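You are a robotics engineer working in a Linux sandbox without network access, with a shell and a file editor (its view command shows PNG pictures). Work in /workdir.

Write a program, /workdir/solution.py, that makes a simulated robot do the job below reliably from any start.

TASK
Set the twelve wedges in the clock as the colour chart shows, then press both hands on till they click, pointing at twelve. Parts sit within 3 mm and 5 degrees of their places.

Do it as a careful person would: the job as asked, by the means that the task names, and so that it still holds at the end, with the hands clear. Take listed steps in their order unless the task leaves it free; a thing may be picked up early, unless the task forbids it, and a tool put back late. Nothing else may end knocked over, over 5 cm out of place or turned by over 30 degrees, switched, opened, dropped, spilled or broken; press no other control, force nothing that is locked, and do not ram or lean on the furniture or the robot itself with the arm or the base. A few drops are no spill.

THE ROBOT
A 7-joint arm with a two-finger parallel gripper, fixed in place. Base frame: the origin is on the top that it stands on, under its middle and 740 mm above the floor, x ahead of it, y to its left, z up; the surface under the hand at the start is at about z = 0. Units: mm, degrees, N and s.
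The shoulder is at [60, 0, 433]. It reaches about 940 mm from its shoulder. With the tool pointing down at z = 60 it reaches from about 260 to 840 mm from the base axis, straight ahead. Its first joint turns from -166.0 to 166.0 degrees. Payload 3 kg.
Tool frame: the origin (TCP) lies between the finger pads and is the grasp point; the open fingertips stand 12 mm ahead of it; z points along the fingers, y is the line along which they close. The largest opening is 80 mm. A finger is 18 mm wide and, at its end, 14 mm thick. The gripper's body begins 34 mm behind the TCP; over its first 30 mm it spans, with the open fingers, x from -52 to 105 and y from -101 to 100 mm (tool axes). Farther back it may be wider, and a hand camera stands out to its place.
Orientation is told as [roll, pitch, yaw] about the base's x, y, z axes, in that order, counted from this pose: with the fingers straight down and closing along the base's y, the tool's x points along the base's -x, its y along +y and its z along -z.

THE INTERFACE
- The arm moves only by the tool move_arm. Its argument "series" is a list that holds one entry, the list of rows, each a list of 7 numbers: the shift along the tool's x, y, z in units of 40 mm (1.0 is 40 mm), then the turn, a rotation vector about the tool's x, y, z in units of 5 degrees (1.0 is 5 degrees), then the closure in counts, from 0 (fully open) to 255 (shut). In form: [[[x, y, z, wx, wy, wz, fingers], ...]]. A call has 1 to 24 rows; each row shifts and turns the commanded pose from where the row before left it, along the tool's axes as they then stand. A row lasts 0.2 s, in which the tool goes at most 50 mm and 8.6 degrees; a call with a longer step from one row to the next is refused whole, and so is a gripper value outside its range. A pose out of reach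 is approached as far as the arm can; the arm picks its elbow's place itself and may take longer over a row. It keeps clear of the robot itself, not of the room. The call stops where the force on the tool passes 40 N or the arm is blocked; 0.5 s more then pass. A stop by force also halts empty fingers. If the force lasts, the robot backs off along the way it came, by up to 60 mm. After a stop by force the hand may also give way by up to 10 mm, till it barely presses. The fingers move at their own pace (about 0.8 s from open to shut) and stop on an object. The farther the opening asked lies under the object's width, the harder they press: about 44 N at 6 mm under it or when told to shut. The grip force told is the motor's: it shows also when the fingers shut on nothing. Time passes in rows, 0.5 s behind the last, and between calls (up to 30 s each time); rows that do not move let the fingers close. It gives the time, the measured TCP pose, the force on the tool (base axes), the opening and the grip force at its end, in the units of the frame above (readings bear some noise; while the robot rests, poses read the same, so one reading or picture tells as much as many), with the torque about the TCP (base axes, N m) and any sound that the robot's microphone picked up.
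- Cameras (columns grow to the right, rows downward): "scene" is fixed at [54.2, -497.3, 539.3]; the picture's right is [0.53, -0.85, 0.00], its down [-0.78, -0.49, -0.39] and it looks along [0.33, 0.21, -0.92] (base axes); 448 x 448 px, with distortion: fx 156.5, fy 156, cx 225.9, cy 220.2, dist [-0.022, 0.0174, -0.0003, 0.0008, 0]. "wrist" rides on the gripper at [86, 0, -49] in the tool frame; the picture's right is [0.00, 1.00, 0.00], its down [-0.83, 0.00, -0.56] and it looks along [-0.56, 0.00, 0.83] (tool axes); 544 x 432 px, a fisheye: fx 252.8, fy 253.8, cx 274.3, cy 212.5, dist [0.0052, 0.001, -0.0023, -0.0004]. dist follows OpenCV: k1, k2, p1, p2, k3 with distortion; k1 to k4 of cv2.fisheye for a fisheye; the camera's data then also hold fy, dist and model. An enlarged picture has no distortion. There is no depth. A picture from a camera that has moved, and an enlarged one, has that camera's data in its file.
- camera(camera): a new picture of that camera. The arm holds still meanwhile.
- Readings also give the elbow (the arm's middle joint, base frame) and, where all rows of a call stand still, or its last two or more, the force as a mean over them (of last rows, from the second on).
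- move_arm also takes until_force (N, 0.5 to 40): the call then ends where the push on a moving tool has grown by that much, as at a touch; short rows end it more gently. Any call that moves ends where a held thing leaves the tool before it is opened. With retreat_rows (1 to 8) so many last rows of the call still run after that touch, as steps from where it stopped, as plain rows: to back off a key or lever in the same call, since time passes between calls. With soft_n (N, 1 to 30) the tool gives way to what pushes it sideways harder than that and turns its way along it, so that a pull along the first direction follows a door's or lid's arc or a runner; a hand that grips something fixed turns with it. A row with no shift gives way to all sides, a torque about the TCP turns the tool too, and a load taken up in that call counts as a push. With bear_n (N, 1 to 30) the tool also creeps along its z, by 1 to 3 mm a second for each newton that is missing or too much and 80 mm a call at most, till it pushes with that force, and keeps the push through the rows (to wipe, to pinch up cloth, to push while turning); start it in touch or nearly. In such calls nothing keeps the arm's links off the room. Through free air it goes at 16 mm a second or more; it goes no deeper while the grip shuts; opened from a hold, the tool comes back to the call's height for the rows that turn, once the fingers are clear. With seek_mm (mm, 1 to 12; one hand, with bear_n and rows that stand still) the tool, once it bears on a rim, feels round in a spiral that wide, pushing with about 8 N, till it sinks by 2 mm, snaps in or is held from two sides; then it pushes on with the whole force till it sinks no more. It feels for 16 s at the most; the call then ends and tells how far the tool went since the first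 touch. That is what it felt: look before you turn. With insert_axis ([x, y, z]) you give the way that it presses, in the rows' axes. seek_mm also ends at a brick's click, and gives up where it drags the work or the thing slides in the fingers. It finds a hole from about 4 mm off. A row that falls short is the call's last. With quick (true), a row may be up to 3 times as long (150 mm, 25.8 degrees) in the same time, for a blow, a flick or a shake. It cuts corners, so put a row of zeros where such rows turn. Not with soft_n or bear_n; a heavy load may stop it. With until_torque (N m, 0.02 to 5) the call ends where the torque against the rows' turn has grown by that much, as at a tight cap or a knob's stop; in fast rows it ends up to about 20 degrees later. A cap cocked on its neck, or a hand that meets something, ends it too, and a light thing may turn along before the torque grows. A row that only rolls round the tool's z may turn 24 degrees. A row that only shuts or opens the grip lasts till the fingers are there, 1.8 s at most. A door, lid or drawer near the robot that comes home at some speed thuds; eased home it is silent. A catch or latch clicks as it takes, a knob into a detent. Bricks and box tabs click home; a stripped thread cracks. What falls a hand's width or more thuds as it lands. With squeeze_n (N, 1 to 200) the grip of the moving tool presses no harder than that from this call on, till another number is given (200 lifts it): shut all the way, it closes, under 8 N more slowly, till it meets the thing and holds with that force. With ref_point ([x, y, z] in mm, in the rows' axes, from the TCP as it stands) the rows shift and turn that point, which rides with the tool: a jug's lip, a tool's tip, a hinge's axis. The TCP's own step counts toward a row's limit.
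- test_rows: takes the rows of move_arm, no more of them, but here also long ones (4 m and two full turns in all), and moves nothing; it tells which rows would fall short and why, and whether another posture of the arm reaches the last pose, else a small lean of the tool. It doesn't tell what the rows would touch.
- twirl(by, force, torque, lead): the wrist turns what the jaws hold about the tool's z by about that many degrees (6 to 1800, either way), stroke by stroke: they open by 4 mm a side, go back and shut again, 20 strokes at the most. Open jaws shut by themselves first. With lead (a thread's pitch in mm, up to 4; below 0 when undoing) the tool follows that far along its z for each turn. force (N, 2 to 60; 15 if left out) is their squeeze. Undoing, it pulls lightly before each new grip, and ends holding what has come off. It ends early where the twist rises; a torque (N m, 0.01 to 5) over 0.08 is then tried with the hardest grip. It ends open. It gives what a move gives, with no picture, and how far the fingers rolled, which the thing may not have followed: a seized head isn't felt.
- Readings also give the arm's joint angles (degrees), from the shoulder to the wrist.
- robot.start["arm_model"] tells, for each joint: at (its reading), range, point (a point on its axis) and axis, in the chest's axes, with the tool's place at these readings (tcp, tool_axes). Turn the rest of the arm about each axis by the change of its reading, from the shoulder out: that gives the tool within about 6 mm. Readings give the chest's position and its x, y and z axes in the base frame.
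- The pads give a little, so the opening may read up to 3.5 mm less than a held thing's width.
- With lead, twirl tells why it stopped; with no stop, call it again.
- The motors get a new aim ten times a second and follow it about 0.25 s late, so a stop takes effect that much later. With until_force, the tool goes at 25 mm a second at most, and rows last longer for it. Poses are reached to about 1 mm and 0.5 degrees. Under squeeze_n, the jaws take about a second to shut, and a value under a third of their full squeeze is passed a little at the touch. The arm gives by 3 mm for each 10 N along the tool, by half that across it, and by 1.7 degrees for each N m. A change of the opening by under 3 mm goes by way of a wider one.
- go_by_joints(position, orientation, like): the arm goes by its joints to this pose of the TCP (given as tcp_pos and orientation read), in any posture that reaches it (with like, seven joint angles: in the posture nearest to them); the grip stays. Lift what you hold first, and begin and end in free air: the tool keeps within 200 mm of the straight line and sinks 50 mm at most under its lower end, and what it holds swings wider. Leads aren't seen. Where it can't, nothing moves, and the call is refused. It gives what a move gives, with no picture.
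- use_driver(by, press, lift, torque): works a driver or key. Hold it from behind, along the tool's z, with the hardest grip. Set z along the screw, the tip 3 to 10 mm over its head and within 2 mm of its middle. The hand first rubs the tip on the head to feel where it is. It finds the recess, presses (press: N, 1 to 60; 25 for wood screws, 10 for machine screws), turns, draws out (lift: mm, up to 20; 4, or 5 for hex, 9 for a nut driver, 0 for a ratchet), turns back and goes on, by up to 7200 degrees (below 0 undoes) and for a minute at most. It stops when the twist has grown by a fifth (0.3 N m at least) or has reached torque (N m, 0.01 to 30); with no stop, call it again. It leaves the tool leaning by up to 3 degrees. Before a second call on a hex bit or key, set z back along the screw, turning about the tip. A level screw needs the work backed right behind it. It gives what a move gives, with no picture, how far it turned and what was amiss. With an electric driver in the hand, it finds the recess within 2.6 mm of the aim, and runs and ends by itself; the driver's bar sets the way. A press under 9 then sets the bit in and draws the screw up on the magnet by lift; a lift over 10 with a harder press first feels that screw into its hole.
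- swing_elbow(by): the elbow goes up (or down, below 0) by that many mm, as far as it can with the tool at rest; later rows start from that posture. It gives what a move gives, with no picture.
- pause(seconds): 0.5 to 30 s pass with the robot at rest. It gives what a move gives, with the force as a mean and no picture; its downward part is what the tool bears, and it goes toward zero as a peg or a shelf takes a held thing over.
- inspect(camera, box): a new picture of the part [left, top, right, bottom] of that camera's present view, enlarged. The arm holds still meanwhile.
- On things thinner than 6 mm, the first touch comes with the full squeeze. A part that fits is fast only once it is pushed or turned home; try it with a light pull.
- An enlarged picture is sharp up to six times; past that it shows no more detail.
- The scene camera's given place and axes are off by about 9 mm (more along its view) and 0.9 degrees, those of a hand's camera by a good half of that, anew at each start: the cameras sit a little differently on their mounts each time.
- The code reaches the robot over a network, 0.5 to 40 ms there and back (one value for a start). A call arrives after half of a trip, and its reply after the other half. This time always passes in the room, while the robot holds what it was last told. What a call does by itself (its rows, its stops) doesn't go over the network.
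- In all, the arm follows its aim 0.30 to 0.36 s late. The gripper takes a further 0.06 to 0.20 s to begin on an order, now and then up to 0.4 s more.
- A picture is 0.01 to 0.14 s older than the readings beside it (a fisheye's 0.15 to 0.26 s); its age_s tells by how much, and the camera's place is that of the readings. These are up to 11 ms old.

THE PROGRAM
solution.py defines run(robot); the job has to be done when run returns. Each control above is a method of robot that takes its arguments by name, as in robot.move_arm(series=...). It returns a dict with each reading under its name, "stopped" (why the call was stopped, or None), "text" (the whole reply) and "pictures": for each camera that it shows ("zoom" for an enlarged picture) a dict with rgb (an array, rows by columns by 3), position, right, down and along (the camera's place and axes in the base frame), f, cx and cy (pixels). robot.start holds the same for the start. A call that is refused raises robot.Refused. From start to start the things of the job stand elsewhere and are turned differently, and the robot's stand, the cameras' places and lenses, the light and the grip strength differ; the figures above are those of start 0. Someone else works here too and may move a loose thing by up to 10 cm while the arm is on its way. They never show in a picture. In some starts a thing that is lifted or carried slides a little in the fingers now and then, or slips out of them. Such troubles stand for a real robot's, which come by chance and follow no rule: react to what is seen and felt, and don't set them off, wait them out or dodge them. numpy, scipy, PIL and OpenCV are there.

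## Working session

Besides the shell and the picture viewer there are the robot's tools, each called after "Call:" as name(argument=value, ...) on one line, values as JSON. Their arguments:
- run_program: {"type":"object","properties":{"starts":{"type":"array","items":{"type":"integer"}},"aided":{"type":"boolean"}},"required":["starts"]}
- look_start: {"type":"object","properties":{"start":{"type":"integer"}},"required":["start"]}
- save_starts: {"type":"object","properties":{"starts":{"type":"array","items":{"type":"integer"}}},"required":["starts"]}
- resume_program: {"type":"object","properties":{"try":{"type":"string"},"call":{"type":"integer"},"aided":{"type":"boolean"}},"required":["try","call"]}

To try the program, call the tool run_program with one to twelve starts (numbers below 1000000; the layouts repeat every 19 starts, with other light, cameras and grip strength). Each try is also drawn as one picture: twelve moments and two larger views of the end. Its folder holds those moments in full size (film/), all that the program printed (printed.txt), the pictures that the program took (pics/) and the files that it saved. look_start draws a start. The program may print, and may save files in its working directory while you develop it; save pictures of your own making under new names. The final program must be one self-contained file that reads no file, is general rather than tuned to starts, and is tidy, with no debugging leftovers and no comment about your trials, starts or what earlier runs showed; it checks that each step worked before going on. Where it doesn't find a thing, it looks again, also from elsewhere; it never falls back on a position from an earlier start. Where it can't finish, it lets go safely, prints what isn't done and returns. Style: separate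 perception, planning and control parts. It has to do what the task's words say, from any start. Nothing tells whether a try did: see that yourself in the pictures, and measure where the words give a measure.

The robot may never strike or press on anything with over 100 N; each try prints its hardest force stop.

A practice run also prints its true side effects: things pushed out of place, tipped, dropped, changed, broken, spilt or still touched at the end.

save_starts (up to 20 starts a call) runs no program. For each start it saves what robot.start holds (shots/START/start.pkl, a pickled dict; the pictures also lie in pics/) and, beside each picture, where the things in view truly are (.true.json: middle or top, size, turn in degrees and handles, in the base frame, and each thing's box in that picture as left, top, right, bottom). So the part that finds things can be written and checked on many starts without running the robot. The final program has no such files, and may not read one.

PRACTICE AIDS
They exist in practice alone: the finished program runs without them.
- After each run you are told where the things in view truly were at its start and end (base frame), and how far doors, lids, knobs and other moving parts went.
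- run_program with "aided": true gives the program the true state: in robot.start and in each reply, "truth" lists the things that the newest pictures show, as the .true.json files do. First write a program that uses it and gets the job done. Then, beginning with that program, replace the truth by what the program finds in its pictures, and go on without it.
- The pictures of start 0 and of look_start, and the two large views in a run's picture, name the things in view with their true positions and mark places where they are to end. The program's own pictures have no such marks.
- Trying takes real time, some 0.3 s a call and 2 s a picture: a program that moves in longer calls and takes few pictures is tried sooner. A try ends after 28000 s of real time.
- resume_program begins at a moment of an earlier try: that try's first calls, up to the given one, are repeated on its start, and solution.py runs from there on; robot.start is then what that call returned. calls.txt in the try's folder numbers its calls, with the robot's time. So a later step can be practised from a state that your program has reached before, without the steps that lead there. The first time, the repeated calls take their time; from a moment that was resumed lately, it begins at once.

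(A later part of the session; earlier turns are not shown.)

Call:
run_program(starts=[1,3,4,8,9,11,14,17], aided=true)

```text
start 1: the program ran to its end; ended at 72 s after 64 calls; force stops 0; side effects: none; picture: runs/012_start1/film.png
truly, at the start (base frame, mm): clock dial middle [246.0, 299.0, 25.0], turned 0.0 degrees; yellow wedge middle [205.0, 0.0, 19.0], turned 174.0 degrees; orange wedge middle [230.0, 497.0, 19.0], turned -85.0 degrees; red wedge middle [340.0, -92.0, 19.0], turned -18.0 degrees; pink wedge middle [317.0, 556.0, 19.0], turned -34.0 degrees; purple wedge middle [252.0, 750.0, 11.0], turned -118.0 degrees; blue wedge middle [309.0, 110.0, 19.0], turned 147.0 degrees; teal wedge middle [310.0, 497.0, 19.0], turned -91.0 degrees; green wedge middle [213.0, 97.0, 19.0], turned 35.0 degrees; brown wedge middle [230.0, 599.0, 19.0], turned 40.0 degrees; black wedge middle [310.0, 5.0, 19.0], turned -82.0 degrees; grey wedge middle [344.0, 702.0, 11.0], turned 118.0 degrees; white wedge middle [233.0, -174.0, 11.0], turned 72.0 degrees; hour hand middle [422.0, 615.0, 14.0], turned 154.0 degrees; minute hand middle [450.0, -6.0, 15.0], turned -108.0 degrees; colour chart middle [580.0, 582.0, 133.0], turned -94.0 degrees
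truly, at the end (base frame, mm): clock dial middle [246.0, 299.0, 25.0], turned 0.0 degrees; yellow wedge middle [205.0, 0.0, 19.0], turned 174.0 degrees; orange wedge middle [230.0, 497.0, 19.0], turned -85.0 degrees; red wedge middle [340.0, -92.0, 19.0], turned -18.0 degrees; pink wedge middle [317.0, 556.0, 19.0], turned -34.0 degrees; purple wedge middle [252.0, 750.0, 11.0], turned -118.0 degrees; blue wedge middle [309.0, 110.0, 19.0], turned 147.0 degrees; teal wedge middle [310.0, 497.0, 19.0], turned -91.0 degrees; green wedge middle [213.0, 97.0, 19.0], turned 35.0 degrees; brown wedge middle [230.0, 599.0, 19.0], turned 40.0 degrees; black wedge middle [310.0, 5.0, 19.0], turned -82.0 degrees; grey wedge middle [344.0, 702.0, 11.0], turned 118.0 degrees; white wedge middle [233.0, -174.0, 11.0], turned 72.0 degrees; hour hand middle [422.0, 615.0, 14.0], turned 154.0 degrees; wedge board middle [315.0, 565.0, 4.0], turned -90.0 degrees; colour chart middle [580.0, 582.0, 133.0], turned -94.0 degrees
 -0. 133.  14.  80.  15.] [-12.   4.   8. 133.  13.  80.  16.] 2.6 None
J [ 0.2  0.6 -0.1] [ 22.   4.   0. 133. -14.  80. -15.] [ 19.   4.   3. 133. -14.  80. -15.] 2.9 None
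J [ 0.  -0.  -0.4] [ 11.   5.  -0. 139.  10.  87.   8.] [ 13.   5.  -3. 139.  11.  87.   8.] 2.6 None
J [ 0.2 -0.1 -0.1] [ 54.   5.   0. 139. -10.  87.  -8.] [ 51.   5.   3. 139. -11.  87.  -8.] 3.2 None
J [-0.3  0.5  0.1] [ 72.  10.   0. 125.   8.  53.  33.] [ 69.  10.   4. 125.   6.  53.  35.] 3.0 None
J [ 0.1 -0.1  0. ] [ 65.  10.  -0. 125.  -8.  53. -33.] [ 60.  10.   5. 125.  -9.  54. -33.] 3.5 None
J [-0.2 -0.  -0.1] [ 70.  25.   0. 106.   1.  49.  41.] [ 72.  26.  -2. 106.   2.  49.  40.] 3.8 None
J [ 0.2 -0.3  0.1] [ 58.  25.  -0. 106.  -1.  49. -41.] [ 55.  25.   3. 106.  -3.  49. -40.] 3.9 None
J [-0.3 -0.1  0.2] [82. 31. -0. 97.  0. 51. 41.] [81. 31.  1. 97. -0. 52. 42.] 3.9 None
J [-0.1  0.3  0. ] [ 69.  31.   0.  97.   0.  51. -41.] [ 67.  32.   3.  97.  -2.  52. -40.] 3.9 None




























































































































































































































































































































































































































































































































































































































































































































































































































































































































































































































































































































































































































































































































































































































































































































































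 real 98.82506608963013

start 3: the program ran to its end; ended at 59 s after 55 calls; force stops 0; side effects: none; picture: runs/012_start3/film.png
truly, at the start (base frame, mm): clock dial middle [353.0, 193.0, 25.0], turned -141.0 degrees; yellow wedge middle [220.0, -131.0, 19.0], turned 117.0 degrees; orange wedge middle [583.0, 249.0, 19.0], turned -129.0 degrees; red wedge middle [368.0, -347.0, 11.0], turned 162.0 degrees; pink wedge middle [688.0, 242.0, 19.0], turned -138.0 degrees; purple wedge middle [758.0, 398.0, 11.0], turned -19.0 degrees; blue wedge middle [373.0, -125.0, 19.0], turned -132.0 degrees; teal wedge middle [661.0, 163.0, 19.0], turned 88.0 degrees; green wedge middle [335.0, -68.0, 19.0], turned 166.0 degrees; brown wedge middle [631.0, 297.0, 19.0], turned -141.0 degrees; black wedge middle [293.0, -145.0, 19.0], turned -127.0 degrees; grey wedge middle [787.0, 323.0, 14.0], turned 79.0 degrees; white wedge middle [243.0, -318.0, 11.0], turned 19.0 degrees; hour hand middle [764.0, 234.0, 14.0], turned -49.0 degrees; minute hand middle [549.0, -235.0, 7.0], turned 54.0 degrees; wedge board middle [692.0, 238.0, 4.0], turned -134.0 degrees
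truly, at the end (base frame, mm): clock dial middle [353.0, 193.0, 25.0], turned -141.0 degrees; yellow wedge middle [220.0, -131.0, 19.0], turned 117.0 degrees; orange wedge middle [583.0, 249.0, 19.0], turned -129.0 degrees; red wedge middle [368.0, -347.0, 11.0], turned 162.0 degrees; pink wedge middle [688.0, 242.0, 19.0], turned -138.0 degrees; purple wedge middle [758.0, 398.0, 11.0], turned -19.0 degrees; blue wedge middle [373.0, -125.0, 19.0], turned -132.0 degrees; teal wedge middle [661.0, 163.0, 19.0], turned 88.0 degrees; green wedge middle [335.0, -68.0, 19.0], turned 166.0 degrees; brown wedge middle [631.0, 297.0, 19.0], turned -141.0 degrees; black wedge middle [293.0, -145.0, 19.0], turned -127.0 degrees; grey wedge middle [787.0, 323.0, 14.0], turned 79.0 degrees; white wedge middle [243.0, -318.0, 11.0], turned 19.0 degrees; hour hand middle [764.0, 234.0, 14.0], turned -49.0 degrees; minute hand middle [549.0, -235.0, 7.0], turned 54.0 degrees; wedge board middle [692.0, 238.0, 4.0], turned -134.0 degrees
   2.   0. 134.  14.  68.  21.] [-56.   2.  -4. 134.  14.  68.  21.] 2.3 None
J [-0.  -0.2 -0.2] [-48.   2.  -0. 134. -14.  68. -21.] [-49.   2.   1. 134. -14.  68. -22.] 3.1 None
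J [0.  0.1 0. ] [-23.   6.   0. 131.   9.  53.  31.] [-25.   6.   2. 131.   9.  53.  31.] 3.2 None
J [ 0.3 -0.   0. ] [-28.   6.  -0. 131.  -9.  53. -31.] [-28.   6.   0. 131. -10.  53. -31.] 3.4 None
J [0.3 0.1 0.3] [-41.   4.  -0. 136.  13.  84.  12.] [-34.   4.  -7. 136.  13.  84.  11.] 3.1 None
J [-0.   0.2 -0.3] [ -8.   4.   0. 136. -13.  84. -12.] [-16.   4.   9. 136. -13.  84. -12.] 2.9 None
J [ 0.1  0.  -0.3] [ 25.  17.   0. 117.   5.  51.  37.] [ 25.  17.   1. 117.   5.  51.  37.] 3.2 None
J [-0.4 -0.2 -0.3] [ 16.  17.  -0. 117.  -5.  51. -37.] [ 14.  16.   1. 117.  -5.  51. -37.] 3.7 None
J [ 0.1  0.1 -0.1] [33. 35. -0. 90.  0. 54. 41.] [33. 36.  0. 90. -0. 55. 41.] 3.9 None
J [ 0.4 -0.3  0.1] [ 21.  35.  -0.  90.   0.  54. -41.] [ 21.  35.  -0.  90.   0.  54. -41.] 3.9 None




























































































































































































































































































































































































































































































































































































































































































































































































































































































































































































































































































































































































































































































































































































































































































































































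 real 85.42455816268921

start 4: the program ran to its end; ended at 64 s after 58 calls; force stops 0; side effects: none; picture: runs/012_start4/film.png
truly, at the start (base frame, mm): clock dial middle [292.0, 276.0, 25.0], turned -80.0 degrees; yellow wedge middle [243.0, 3.0, 19.0], turned -85.0 degrees; orange wedge middle [230.0, 508.0, 19.0], turned -86.0 degrees; red wedge middle [353.0, -84.0, 19.0], turned 8.0 degrees; pink wedge middle [346.0, 578.0, 19.0], turned 171.0 degrees; purple wedge middle [246.0, 674.0, 19.0], turned 87.0 degrees; blue wedge middle [376.0, 65.0, 19.0], turned 123.0 degrees; teal wedge middle [323.0, 481.0, 19.0], turned -18.0 degrees; green wedge middle [196.0, 65.0, 17.0], turned -62.0 degrees; brown wedge middle [231.0, 576.0, 19.0], turned -98.0 degrees; black wedge middle [327.0, -11.0, 19.0], turned -56.0 degrees; grey wedge middle [415.0, 621.0, 19.0], turned -20.0 degrees; white wedge middle [344.0, -156.0, 11.0], turned 105.0 degrees; hour hand middle [444.0, 540.0, 13.0], turned 90.0 degrees; minute hand middle [589.0, 7.0, 7.0], turned 151.0 degrees; colour chart middle [590.0, 503.0, 133.0], turned -88.0 degrees
truly, at the end (base frame, mm): clock dial middle [292.0, 276.0, 25.0], turned -80.0 degrees; yellow wedge middle [243.0, 3.0, 19.0], turned -85.0 degrees; orange wedge middle [230.0, 508.0, 19.0], turned -86.0 degrees; red wedge middle [353.0, -84.0, 19.0], turned 8.0 degrees; pink wedge middle [346.0, 578.0, 19.0], turned 171.0 degrees; purple wedge middle [246.0, 674.0, 19.0], turned 87.0 degrees; blue wedge middle [376.0, 65.0, 19.0], turned 123.0 degrees; teal wedge middle [323.0, 481.0, 19.0], turned -18.0 degrees; green wedge middle [196.0, 65.0, 17.0], turned -62.0 degrees; brown wedge middle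 [231.0, 576.0, 19.0], turned -98.0 degrees; black wedge middle [327.0, -11.0, 19.0], turned -56.0 degrees; grey wedge middle [415.0, 621.0, 19.0], turned -20.0 degrees; white wedge middle [344.0, -156.0, 11.0], turned 105.0 degrees; hour hand middle [444.0, 540.0, 13.0], turned 90.0 degrees; minute hand middle [589.0, 7.0, 7.0], turned 151.0 degrees; wedge board middle [316.0, 575.0, 4.0], turned -91.0 degrees
13.  84.  11.] [-29.   4.  -6. 136.  13.  84.  11.] 2.2 None
J [ 0.1 -0.2 -0.5] [ -1.   4.   0. 136. -13.  84. -11.] [ -1.   4.   0. 136. -13.  84. -11.] 3.0 None
J [ 0.3 -0.1  0.3] [  3.   5.   0. 132.  10.  54.  30.] [  1.   5.   2. 132.  10.  54.  30.] 3.0 None
J [ 0.2 -0.3 -0.2] [ -1.   5.  -0. 132. -10.  54. -30.] [ -2.   5.   1. 132. -10.  54. -30.] 3.4 None
J [ 0.1 -0.1  0.1] [ -2.   4.  -0. 137.  12.  85.  11.] [ -2.   4.  -0. 137.  12.  85.  11.] 3.0 None
J [ 0.4 -0.   0.2] [ 34.   4.   0. 137. -12.  85. -11.] [ 29.   4.   6. 137. -13.  85. -10.] 3.0 None
J [-0.2  0.2 -0.1] [ 67.  13.   0. 122.   6.  52.  35.] [ 66.  13.   2. 122.   6.  52.  36.] 3.2 None
J [ 0. -0.  0.] [ 59.  13.  -0. 122.  -6.  52. -35.] [ 55.  13.   4. 122.  -8.  52. -34.] 3.7 None
J [-0.4 -0.3  0. ] [ 80.  21.   0. 111.   3.  50.  39.] [ 78.  21.   2. 111.   2.  51.  40.] 3.8 None
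J [ 0.  -0.3  0.1] [ 69.  21.  -0. 111.  -3.  50. -39.] [ 65.  21.   4. 111.  -4.  50. -38.] 3.8 None




























































































































































































































































































































































































































































































































































































































































































































































































































































































































































































































































































































































































































































































































































































































































































































































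 real 83.60256743431091

start 8: the program ran to its end; ended at 57 s after 54 calls; force stops 0; side effects: none; picture: runs/012_start8/film.png
truly, at the start (base frame, mm): clock dial middle [325.0, 185.0, 25.0], turned -90.0 degrees; yellow wedge middle [192.0, -163.0, 17.0], turned 100.0 degrees; orange wedge middle [230.0, 397.0, 19.0], turned -85.0 degrees; red wedge middle [304.0, -231.0, 16.0], turned 8.0 degrees; pink wedge middle [310.0, 465.0, 19.0], turned -93.0 degrees; purple wedge middle [390.0, 647.0, 11.0], turned -174.0 degrees; blue wedge middle [305.0, 4.0, 17.0], turned -154.0 degrees; teal wedge middle [307.0, 347.0, 16.0], turned -173.0 degrees; green wedge middle [239.0, -14.0, 19.0], turned 174.0 degrees; brown wedge middle [252.0, 482.0, 19.0], turned -90.0 degrees; black wedge middle [287.0, -125.0, 19.0], turned 143.0 degrees; grey wedge middle [418.0, 546.0, 19.0], turned 75.0 degrees; white wedge middle [198.0, -289.0, 11.0], turned 74.0 degrees; hour hand middle [443.0, 389.0, 13.0], turned 145.0 degrees; minute hand middle [429.0, -118.0, 15.0], turned 83.0 degrees; scarf middle [257.0, -421.0, 25.0], its own corners [[241.0, -439.0, 6.0], [223.0, -538.0, 36.0], [202.0, -484.0, 53.0], [360.0, -304.0, 1.0]], 25% lying open
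truly, at the end (base frame, mm): clock dial middle [325.0, 185.0, 25.0], turned -90.0 degrees; yellow wedge middle [192.0, -163.0, 17.0], turned 100.0 degrees; orange wedge middle [230.0, 397.0, 19.0], turned -85.0 degrees; red wedge middle [304.0, -231.0, 16.0], turned 8.0 degrees; pink wedge middle [310.0, 465.0, 19.0], turned -93.0 degrees; purple wedge middle [390.0, 647.0, 11.0], turned -174.0 degrees; blue wedge middle [305.0, 4.0, 17.0], turned -154.0 degrees; teal wedge middle [307.0, 347.0, 16.0], turned -173.0 degrees; green wedge middle [239.0, -14.0, 19.0], turned 174.0 degrees; brown wedge middle [252.0, 482.0, 19.0], turned -90.0 degrees; black wedge middle [287.0, -125.0, 19.0], turned 143.0 degrees; grey wedge middle [418.0, 546.0, 19.0], turned 75.0 degrees; white wedge middle [198.0, -289.0, 11.0], turned 74.0 degrees; hour hand middle [443.0, 389.0, 13.0], turned 145.0 degrees; minute hand middle [429.0, -118.0, 15.0], turned 83.0 degrees; colour chart middle [597.0, 465.0, 133.0], turned -89.0 degrees
5.  13.  82.  13.] [-56.   4.  -8. 135.  14.  82.  12.] 2.4 None
J [-0.1  0.1 -0.3] [-32.   4.   0. 135. -13.  82. -13.] [-39.   4.   6. 135. -14.  82. -13.] 2.7 None
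J [0.4 0.1 0. ] [-24.   4.  -0. 133.  14.  80.  15.] [-34.   4.  10. 133.  13.  80.  15.] 2.7 None
J [ 0.3  0.2 -0.5] [  3.   4.   0. 133. -14.  80. -15.] [ -2.   4.   5. 133. -14.  80. -14.] 3.0 None
J [ 0.2  0.3 -0. ] [-26.   5.  -0. 139.  10.  87.   8.] [-27.   5.   0. 139.  10.  88.   8.] 2.8 None
J [-0.2  0.4 -0.4] [ 17.   5.   0. 139. -10.  87.  -8.] [ 16.   5.   1. 139. -10.  87.  -7.] 3.3 None
J [-0.2  0.7  0.2] [ 57.   1.   0. 135.  11.  57.  29.] [ 36.   1.  22. 135.  10.  56.  29.] 3.3 None
J [0.2 0.2 0. ] [ 55.   1.  -0. 135. -11.  57. -29.] [ 34.   2.  22. 135. -11.  57. -29.] 3.4 None
J [ 0.3  0.3 -0.3] [ 65.  20.   0. 113.   3.  50.  38.] [ 64.  20.   2. 112.   2.  50.  39.] 3.6 None
J [-0.3 -0.2  0. ] [ 55.  20.  -0. 113.  -3.  50. -38.] [ 52.  20.   2. 113.  -4.  50. -38.] 3.9 None




























































































































































































































































































































































































































































































































































































































































































































































































































































































































































































































































































































































































































































































































































































































































































































































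 real 83.8861129283905

start 9: the program ran to its end; ended at 56 s after 54 calls; force stops 0; side effects: none; picture: runs/012_start9/film.png
truly, at the start (base frame, mm): clock dial middle [356.0, -85.0, 25.0], turned -131.0 degrees; yellow wedge middle [132.0, -213.0, 19.0], turned 72.0 degrees; orange wedge middle [446.0, 139.0, 19.0], turned -138.0 degrees; red wedge middle [87.0, -441.0, 11.0], turned 86.0 degrees; pink wedge middle [548.0, 116.0, 19.0], turned -147.0 degrees; purple wedge middle [556.0, 204.0, 19.0], turned -58.0 degrees; blue wedge middle [199.0, -241.0, 19.0], turned -138.0 degrees; teal wedge middle [494.0, 75.0, 19.0], turned -145.0 degrees; green wedge middle [178.0, -167.0, 19.0], turned -146.0 degrees; brown wedge middle [500.0, 180.0, 19.0], turned -150.0 degrees; black wedge middle [150.0, -289.0, 19.0], turned -128.0 degrees; grey wedge middle [667.0, 157.0, 15.0], turned -157.0 degrees; white wedge middle [26.0, -323.0, 17.0], turned 128.0 degrees; hour hand middle [649.0, 20.0, 14.0], turned -119.0 degrees; minute hand middle [265.0, -348.0, 22.0], turned 28.0 degrees; wedge board middle [153.0, -292.0, 4.0], turned -136.0 degrees
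truly, at the end (base frame, mm): clock dial middle [356.0, -85.0, 25.0], turned -131.0 degrees; yellow wedge middle [132.0, -213.0, 19.0], turned 72.0 degrees; orange wedge middle [446.0, 139.0, 19.0], turned -138.0 degrees; red wedge middle [87.0, -441.0, 11.0], turned 86.0 degrees; pink wedge middle [548.0, 116.0, 19.0], turned -147.0 degrees; purple wedge middle [556.0, 204.0, 19.0], turned -58.0 degrees; blue wedge middle [199.0, -241.0, 19.0], turned -138.0 degrees; teal wedge middle [494.0, 75.0, 19.0], turned -145.0 degrees; green wedge middle [178.0, -167.0, 19.0], turned -146.0 degrees; brown wedge middle [500.0, 180.0, 19.0], turned -150.0 degrees; black wedge middle [150.0, -289.0, 19.0], turned -128.0 degrees; grey wedge middle [667.0, 157.0, 15.0], turned -157.0 degrees; white wedge middle [26.0, -323.0, 17.0], turned 128.0 degrees; hour hand middle [649.0, 20.0, 14.0], turned -119.0 degrees; wedge board middle [551.0, 112.0, 4.0], turned -143.0 degrees; colour chart middle [681.0, -160.0, 133.0], turned -136.0 degrees
.  14.  75.  18.] [-86.   3.  -9. 133.  14.  75.  18.] 2.1 None
J [ 0.   0.  -0.2] [-76.   3.   0. 133. -14.  75. -18.] [-75.   3.  -1. 133. -14.  75. -18.] 2.9 None
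J [ 0.1 -0.1  0.1] [-77.   3.  -0. 133.  14.  81.  15.] [-74.   4.  -3. 133.  14.  81.  15.] 2.7 None
J [-0.   0.2  0. ] [-50.   3.   0. 133. -14.  81. -15.] [-59.   4.   8. 133. -14.  81. -14.] 2.8 None
J [-0.2 -0.1 -0.2] [-75.   4.  -0. 138.  11.  86.   9.] [-69.   4.  -6. 138.  12.  86.   9.] 2.6 None
J [0.1 0.2 0. ] [-35.   4.   0. 138. -11.  86.  -9.] [-36.   4.   2. 138. -11.  86.  -9.] 3.2 None
J [-0.1 -0.1 -0.3] [ 11.   4.   0. 132.  10.  55.  31.] [ 11.   4.   1. 132.  10.  55.  30.] 3.3 None
J [-0.1  0.4 -0. ] [  8.   4.  -0. 132. -10.  55. -31.] [  8.   4.   0. 132. -10.  55. -31.] 3.4 None
J [0.1 0.3 0.1] [ 20.   1.   0. 135.  12.  61.  27.] [ 14.   1.   6. 135.  12.  61.  27.] 3.4 None
J [-0.2  0.5 -0.2] [ 22.   1.  -0. 135. -12.  61. -27.] [ 15.   1.   7. 135. -12.  61. -27.] 3.3 None




























































































































































































































































































































































































































































































































































































































































































































































































































































































































































































































































































































































































































































































































































































































































































































































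 real 78.54281044006348

start 11: the program ran to its end; ended at 60 s after 56 calls; force stops 0; side effects: none; picture: runs/012_start11/film.png
truly, at the start (base frame, mm): clock dial middle [499.0, -81.0, 25.0], turned -41.0 degrees; yellow wedge middle [575.0, -396.0, 11.0], turned -5.0 degrees; orange wedge middle [306.0, 19.0, 19.0], turned -40.0 degrees; red wedge middle [794.0, -387.0, 11.0], turned 46.0 degrees; pink wedge middle [315.0, 124.0, 19.0], turned -48.0 degrees; purple wedge middle [173.0, 152.0, 16.0], turned -118.0 degrees; blue wedge middle [689.0, -167.0, 18.0], turned 51.0 degrees; teal wedge middle [359.0, 57.0, 19.0], turned 125.0 degrees; green wedge middle [547.0, -322.0, 11.0], turned 41.0 degrees; brown wedge middle [258.0, 67.0, 19.0], turned -52.0 degrees; black wedge middle [757.0, -216.0, 19.0], turned -172.0 degrees; grey wedge middle [295.0, 204.0, 19.0], turned 18.0 degrees; white wedge middle [489.0, -428.0, 11.0], turned 42.0 degrees; hour hand middle [425.0, 217.0, 11.0], turned -72.0 degrees; minute hand middle [861.0, -210.0, 15.0], turned -32.0 degrees; colour chart middle [576.0, 265.0, 133.0], turned -44.0 degrees
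truly, at the end (base frame, mm): clock dial middle [499.0, -81.0, 25.0], turned -41.0 degrees; yellow wedge middle [575.0, -396.0, 11.0], turned -5.0 degrees; orange wedge middle [306.0, 19.0, 19.0], turned -40.0 degrees; red wedge middle [794.0, -387.0, 11.0], turned 46.0 degrees; pink wedge middle [315.0, 124.0, 19.0], turned -48.0 degrees; purple wedge middle [173.0, 152.0, 16.0], turned -118.0 degrees; blue wedge middle [689.0, -167.0, 18.0], turned 51.0 degrees; teal wedge middle [359.0, 57.0, 19.0], turned 125.0 degrees; green wedge middle [547.0, -322.0, 11.0], turned 41.0 degrees; brown wedge middle [258.0, 67.0, 19.0], turned -52.0 degrees; black wedge middle [757.0, -216.0, 19.0], turned -172.0 degrees; grey wedge middle [295.0, 204.0, 19.0], turned 18.0 degrees; white wedge middle [489.0, -428.0, 11.0], turned 42.0 degrees; hour hand middle [425.0, 217.0, 11.0], turned -72.0 degrees; minute hand middle [861.0, -210.0, 15.0], turned -32.0 degrees; colour chart middle [576.0, 265.0, 133.0], turned -44.0 degrees
.   7.  52.  34.] [-30.  12.  -5. 124.   8.  52.  33.] 3.6 None
J [-0.1  0.1 -0.4] [-42.  12.  -0. 124.  -7.  52. -34.] [-41.  12.  -1. 124.  -7.  52. -34.] 3.6 None
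J [0.4 0.5 0.1] [-16.  37.   0.  88.   0.  56.  41.] [-16.  37.  -0.  88.   0.  56.  41.] 3.8 None
J [-0.1 -0.4  0. ] [-28.  37.   0.  88.   0.  56. -41.] [-28.  37.   0.  88.   0.  56. -41.] 3.9 None
J [-0.  -0.3  0.1] [-10.  16.   0. 117.   5.  51.  37.] [ -8.  16.  -2. 118.   6.  51.  36.] 3.8 None
J [-0.  -0.4  0.1] [-20.  16.  -0. 117.  -5.  51. -37.] [-20.  16.   0. 117.  -5.  51. -37.] 3.7 None
J [-0.4  0.5  0.2] [ 10.   4.  -0. 137.  12.  85.  10.] [  8.   4.   3. 137.  12.  85.  11.] 3.1 None
J [-0.1  0.2 -0. ] [ 47.   4.   0. 137. -12.  85. -11.] [ 39.   4.   8. 137. -13.  85. -10.] 3.0 None
J [0.3 0.2 0.3] [ 26.   2.   0. 134.  13.  67.  22.] [ 28.   2.  -2. 134.  13.  67.  22.] 2.8 None
J [ 0.2  0.4 -0.1] [ 36.   2.  -0. 134. -13.  67. -22.] [ 32.   2.   4. 134. -14.  67. -22.] 3.0 None




























































































































































































































































































































































































































































































































































































































































































































































































































































































































































































































































































































































































































































































































































































































































































































































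 real 86.04801893234253

start 14: the program ran to its end; ended at 61 s after 55 calls; force stops 0; side effects: none; picture: runs/012_start14/film.png
truly, at the start (base frame, mm): clock dial middle [306.0, 179.0, 25.0], turned -94.0 degrees; yellow wedge middle [169.0, -116.0, 14.0], turned -174.0 degrees; orange wedge middle [230.0, 397.0, 19.0], turned -85.0 degrees; red wedge middle [426.0, -252.0, 11.0], turned 138.0 degrees; pink wedge middle [310.0, 465.0, 19.0], turned -93.0 degrees; purple wedge middle [226.0, 619.0, 11.0], turned -118.0 degrees; blue wedge middle [301.0, -2.0, 19.0], turned 9.0 degrees; teal wedge middle [364.0, 349.0, 15.0], turned 80.0 degrees; green wedge middle [167.0, -20.0, 14.0], turned -87.0 degrees; brown wedge middle [230.0, 465.0, 19.0], turned -97.0 degrees; black wedge middle [321.0, -105.0, 19.0], turned 42.0 degrees; grey wedge middle [289.0, 597.0, 11.0], turned 4.0 degrees; white wedge middle [83.0, -228.0, 11.0], turned -15.0 degrees; hour hand middle [418.0, 494.0, 14.0], turned 177.0 degrees; minute hand middle [397.0, -166.0, 15.0], turned 130.0 degrees; wedge board middle [315.0, 465.0, 4.0], turned -90.0 degrees
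truly, at the end (base frame, mm): clock dial middle [306.0, 179.0, 25.0], turned -94.0 degrees; yellow wedge middle [169.0, -116.0, 14.0], turned -174.0 degrees; orange wedge middle [230.0, 397.0, 19.0], turned -85.0 degrees; red wedge middle [426.0, -252.0, 11.0], turned 138.0 degrees; pink wedge middle [310.0, 465.0, 19.0], turned -93.0 degrees; purple wedge middle [226.0, 619.0, 11.0], turned -118.0 degrees; blue wedge middle [301.0, -2.0, 19.0], turned 9.0 degrees; teal wedge middle [364.0, 349.0, 15.0], turned 80.0 degrees; green wedge middle [167.0, -20.0, 14.0], turned -87.0 degrees; brown wedge middle [230.0, 465.0, 19.0], turned -97.0 degrees; black wedge middle [321.0, -105.0, 19.0], turned 42.0 degrees; grey wedge middle [289.0, 597.0, 11.0], turned 4.0 degrees; white wedge middle [83.0, -228.0, 11.0], turned -15.0 degrees; hour hand middle [418.0, 494.0, 14.0], turned 177.0 degrees; minute hand middle [397.0, -166.0, 15.0], turned 130.0 degrees; wedge board middle [315.0, 465.0, 4.0], turned -90.0 degrees
  76.  18.] [-33.   3.  -7. 133.  14.  76.  18.] 2.0 None
J [ 0.5 -0.2 -0.1] [-20.   3.   0. 133. -14.  76. -18.] [-22.   3.   2. 133. -14.  76. -18.] 2.9 None
J [-0.2  0.1  0. ] [-90.   6.  -0. 139.  11.  86.   8.] [-88.   5.  -3. 139.  11.  86.   8.] 3.9 None
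J [-0.1  0.2 -0.5] [-48.   6.   0. 139. -11.  86.  -8.] [-48.   6.   1. 139. -11.  86.  -8.] 3.1 None
J [ 0.2  0.4 -0.2] [-26.   5.  -0. 140.  10.  87.   7.] [-27.   5.   2. 140.  10.  87.   8.] 2.8 None
J [ 0.1  0.1 -0.2] [ 18.   5.   0. 140. -10.  87.  -7.] [ 18.   5.   1. 140. -10.  87.  -8.] 3.2 None
J [-0.3  0.6  0. ] [ 59.   1.   0. 135.  11.  57.  29.] [ 37.   1.  22. 135.  10.  57.  30.] 3.3 None
J [ 0.4 -0.1  0.2] [ 57.   1.  -0. 135. -11.  57. -29.] [ 36.   1.  21. 135. -11.  57. -29.] 3.4 None
J [ 0.3  0.4 -0.4] [ 76.  15.   0. 119.   5.  51.  36.] [ 74.  16.   2. 119.   4.  50.  36.] 3.5 None
J [ 0.4 -0.2 -0.6] [ 67.  15.  -0. 119.  -5.  51. -36.] [ 64.  16.   3. 119.  -6.  51. -35.] 3.7 None




























































































































































































































































































































































































































































































































































































































































































































































































































































































































































































































































































































































































































































































































































































































































































































































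 real 82.11629915237427

start 17: the program ran to its end; ended at 51 s after 47 calls; force stops 0; side effects: none; picture: runs/012_start17/film.png
truly, at the start (base frame, mm): clock dial middle [297.0, -422.0, 25.0], turned -99.0 degrees; yellow wedge middle [241.0, -701.0, 19.0], turned -91.0 degrees; orange wedge middle [254.0, -201.0, 19.0], turned -117.0 degrees; red wedge middle [325.0, -798.0, 19.0], turned 11.0 degrees; pink wedge middle [307.0, -134.0, 19.0], turned -93.0 degrees; purple wedge middle [270.0, 31.0, 11.0], turned -64.0 degrees; blue wedge middle [328.0, -643.0, 19.0], turned -98.0 degrees; teal wedge middle [357.0, -213.0, 19.0], turned -156.0 degrees; green wedge middle [137.0, -636.0, 11.0], turned 71.0 degrees; brown wedge middle [227.0, -135.0, 19.0], turned -97.0 degrees; black wedge middle [336.0, -708.0, 19.0], turned 2.0 degrees; grey wedge middle [345.0, -14.0, 16.0], turned -128.0 degrees; white wedge middle [131.0, -714.0, 11.0], turned 65.0 degrees; hour hand middle [411.0, -106.0, 14.0], turned -7.0 degrees; minute hand middle [422.0, -714.0, 15.0], turned -111.0 degrees
truly, at the end (base frame, mm): clock dial middle [297.0, -422.0, 25.0], turned -99.0 degrees; yellow wedge middle [241.0, -701.0, 19.0], turned -91.0 degrees; orange wedge middle [254.0, -201.0, 19.0], turned -117.0 degrees; red wedge middle [325.0, -798.0, 19.0], turned 11.0 degrees; pink wedge middle [307.0, -134.0, 19.0], turned -93.0 degrees; purple wedge middle [270.0, 31.0, 11.0], turned -64.0 degrees; blue wedge middle [328.0, -643.0, 19.0], turned -98.0 degrees; teal wedge middle [357.0, -213.0, 19.0], turned -156.0 degrees; green wedge middle [137.0, -636.0, 11.0], turned 71.0 degrees; brown wedge middle [227.0, -135.0, 19.0], turned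 -97.0 degrees; black wedge middle [336.0, -708.0, 19.0], turned 2.0 degrees; grey wedge middle [345.0, -14.0, 16.0], turned -128.0 degrees; white wedge middle [131.0, -714.0, 11.0], turned 65.0 degrees; hour hand middle [411.0, -106.0, 14.0], turned -7.0 degrees; minute hand middle [422.0, -714.0, 15.0], turned -111.0 degrees; wedge board middle [312.0, -134.0, 4.0], turned -89.0 degrees
-0.  85.  -0.] [-60.  17.  -1. 108.   0.  86.  -0.] 3.0 None
J [-0.  -0.1  0.1] [-54.  10.  -0. 131. -27.  55. -44.] [-56.  10.   3. 131. -28.  55. -44.] 3.0 None
J [-0.5 -0.2 -0.3] [-63.  30.  -0.  98.  -0.  52.  41.] [-64.  30.   1.  98.  -1.  52.  42.] 4.0 None
J [-0.4 -0.5 -0.3] [-76.  30.  -0.  98.  -0.  52. -41.] [-78.  30.   2.  98.  -1.  52. -40.] 4.0 None
J [-0.2 -0.2  0.2] [-78.  20.   0. 114.   4.  50.  38.] [-76.  20.  -2. 114.   4.  50.  38.] 3.9 None
J [-0.2 -0.2  0. ] [-89.  20.  -0. 114.  -4.  50. -38.] [-89.  20.   0. 114.  -4.  50. -38.] 3.7 None
J [0.6 0.2 0.1] [-45.   4.  -0. 134.  14.  81.  14.] [-46.   4.   1. 134.  14.  81.  14.] 3.4 None
J [-0.3  0.2  0.1] [-18.   4.   0. 134. -14.  81. -14.] [-20.   4.   2. 134. -14.  81. -14.] 2.7 None
J [ 0.2 -0.  -0.1] [-15.   4.  -0. 136.  13.  84.  11.] [-18.   4.   3. 136.  12.  84.  11.] 2.7 None
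J [ 0.2 -0.  -0.4] [ 19.   4.   0. 136. -13.  84. -11.] [ 15.   4.   5. 136. -13.  84. -11.] 2.9 None




























































































































































































































































































































































































































































































































































































































































































































































































































































































































































































































































































































































































































































































































































































































































































































































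 real 76.68361139297485
```

```bash
cd /workdir; ls runs; grep -h 'real\|no ik\|refused' runs/01[2-9]*/printed.txt | cut -c1-200
```

```text
002_start1
003_start0
004_start0
005_start0
006_start0
007_start0
008_start0
009_start0
010_start0
011_start6
012_start1
012_start11
012_start14
012_start17
012_start3
012_start4
012_start8
012_start9
 real 98.82506608963013
 real 86.04801893234253
 real 82.11629915237427
 real 76.68361139297485
 real 85.42455816268921
 real 83.60256743431091
 real 83.8861129283905
 real 78.54281044006348
```

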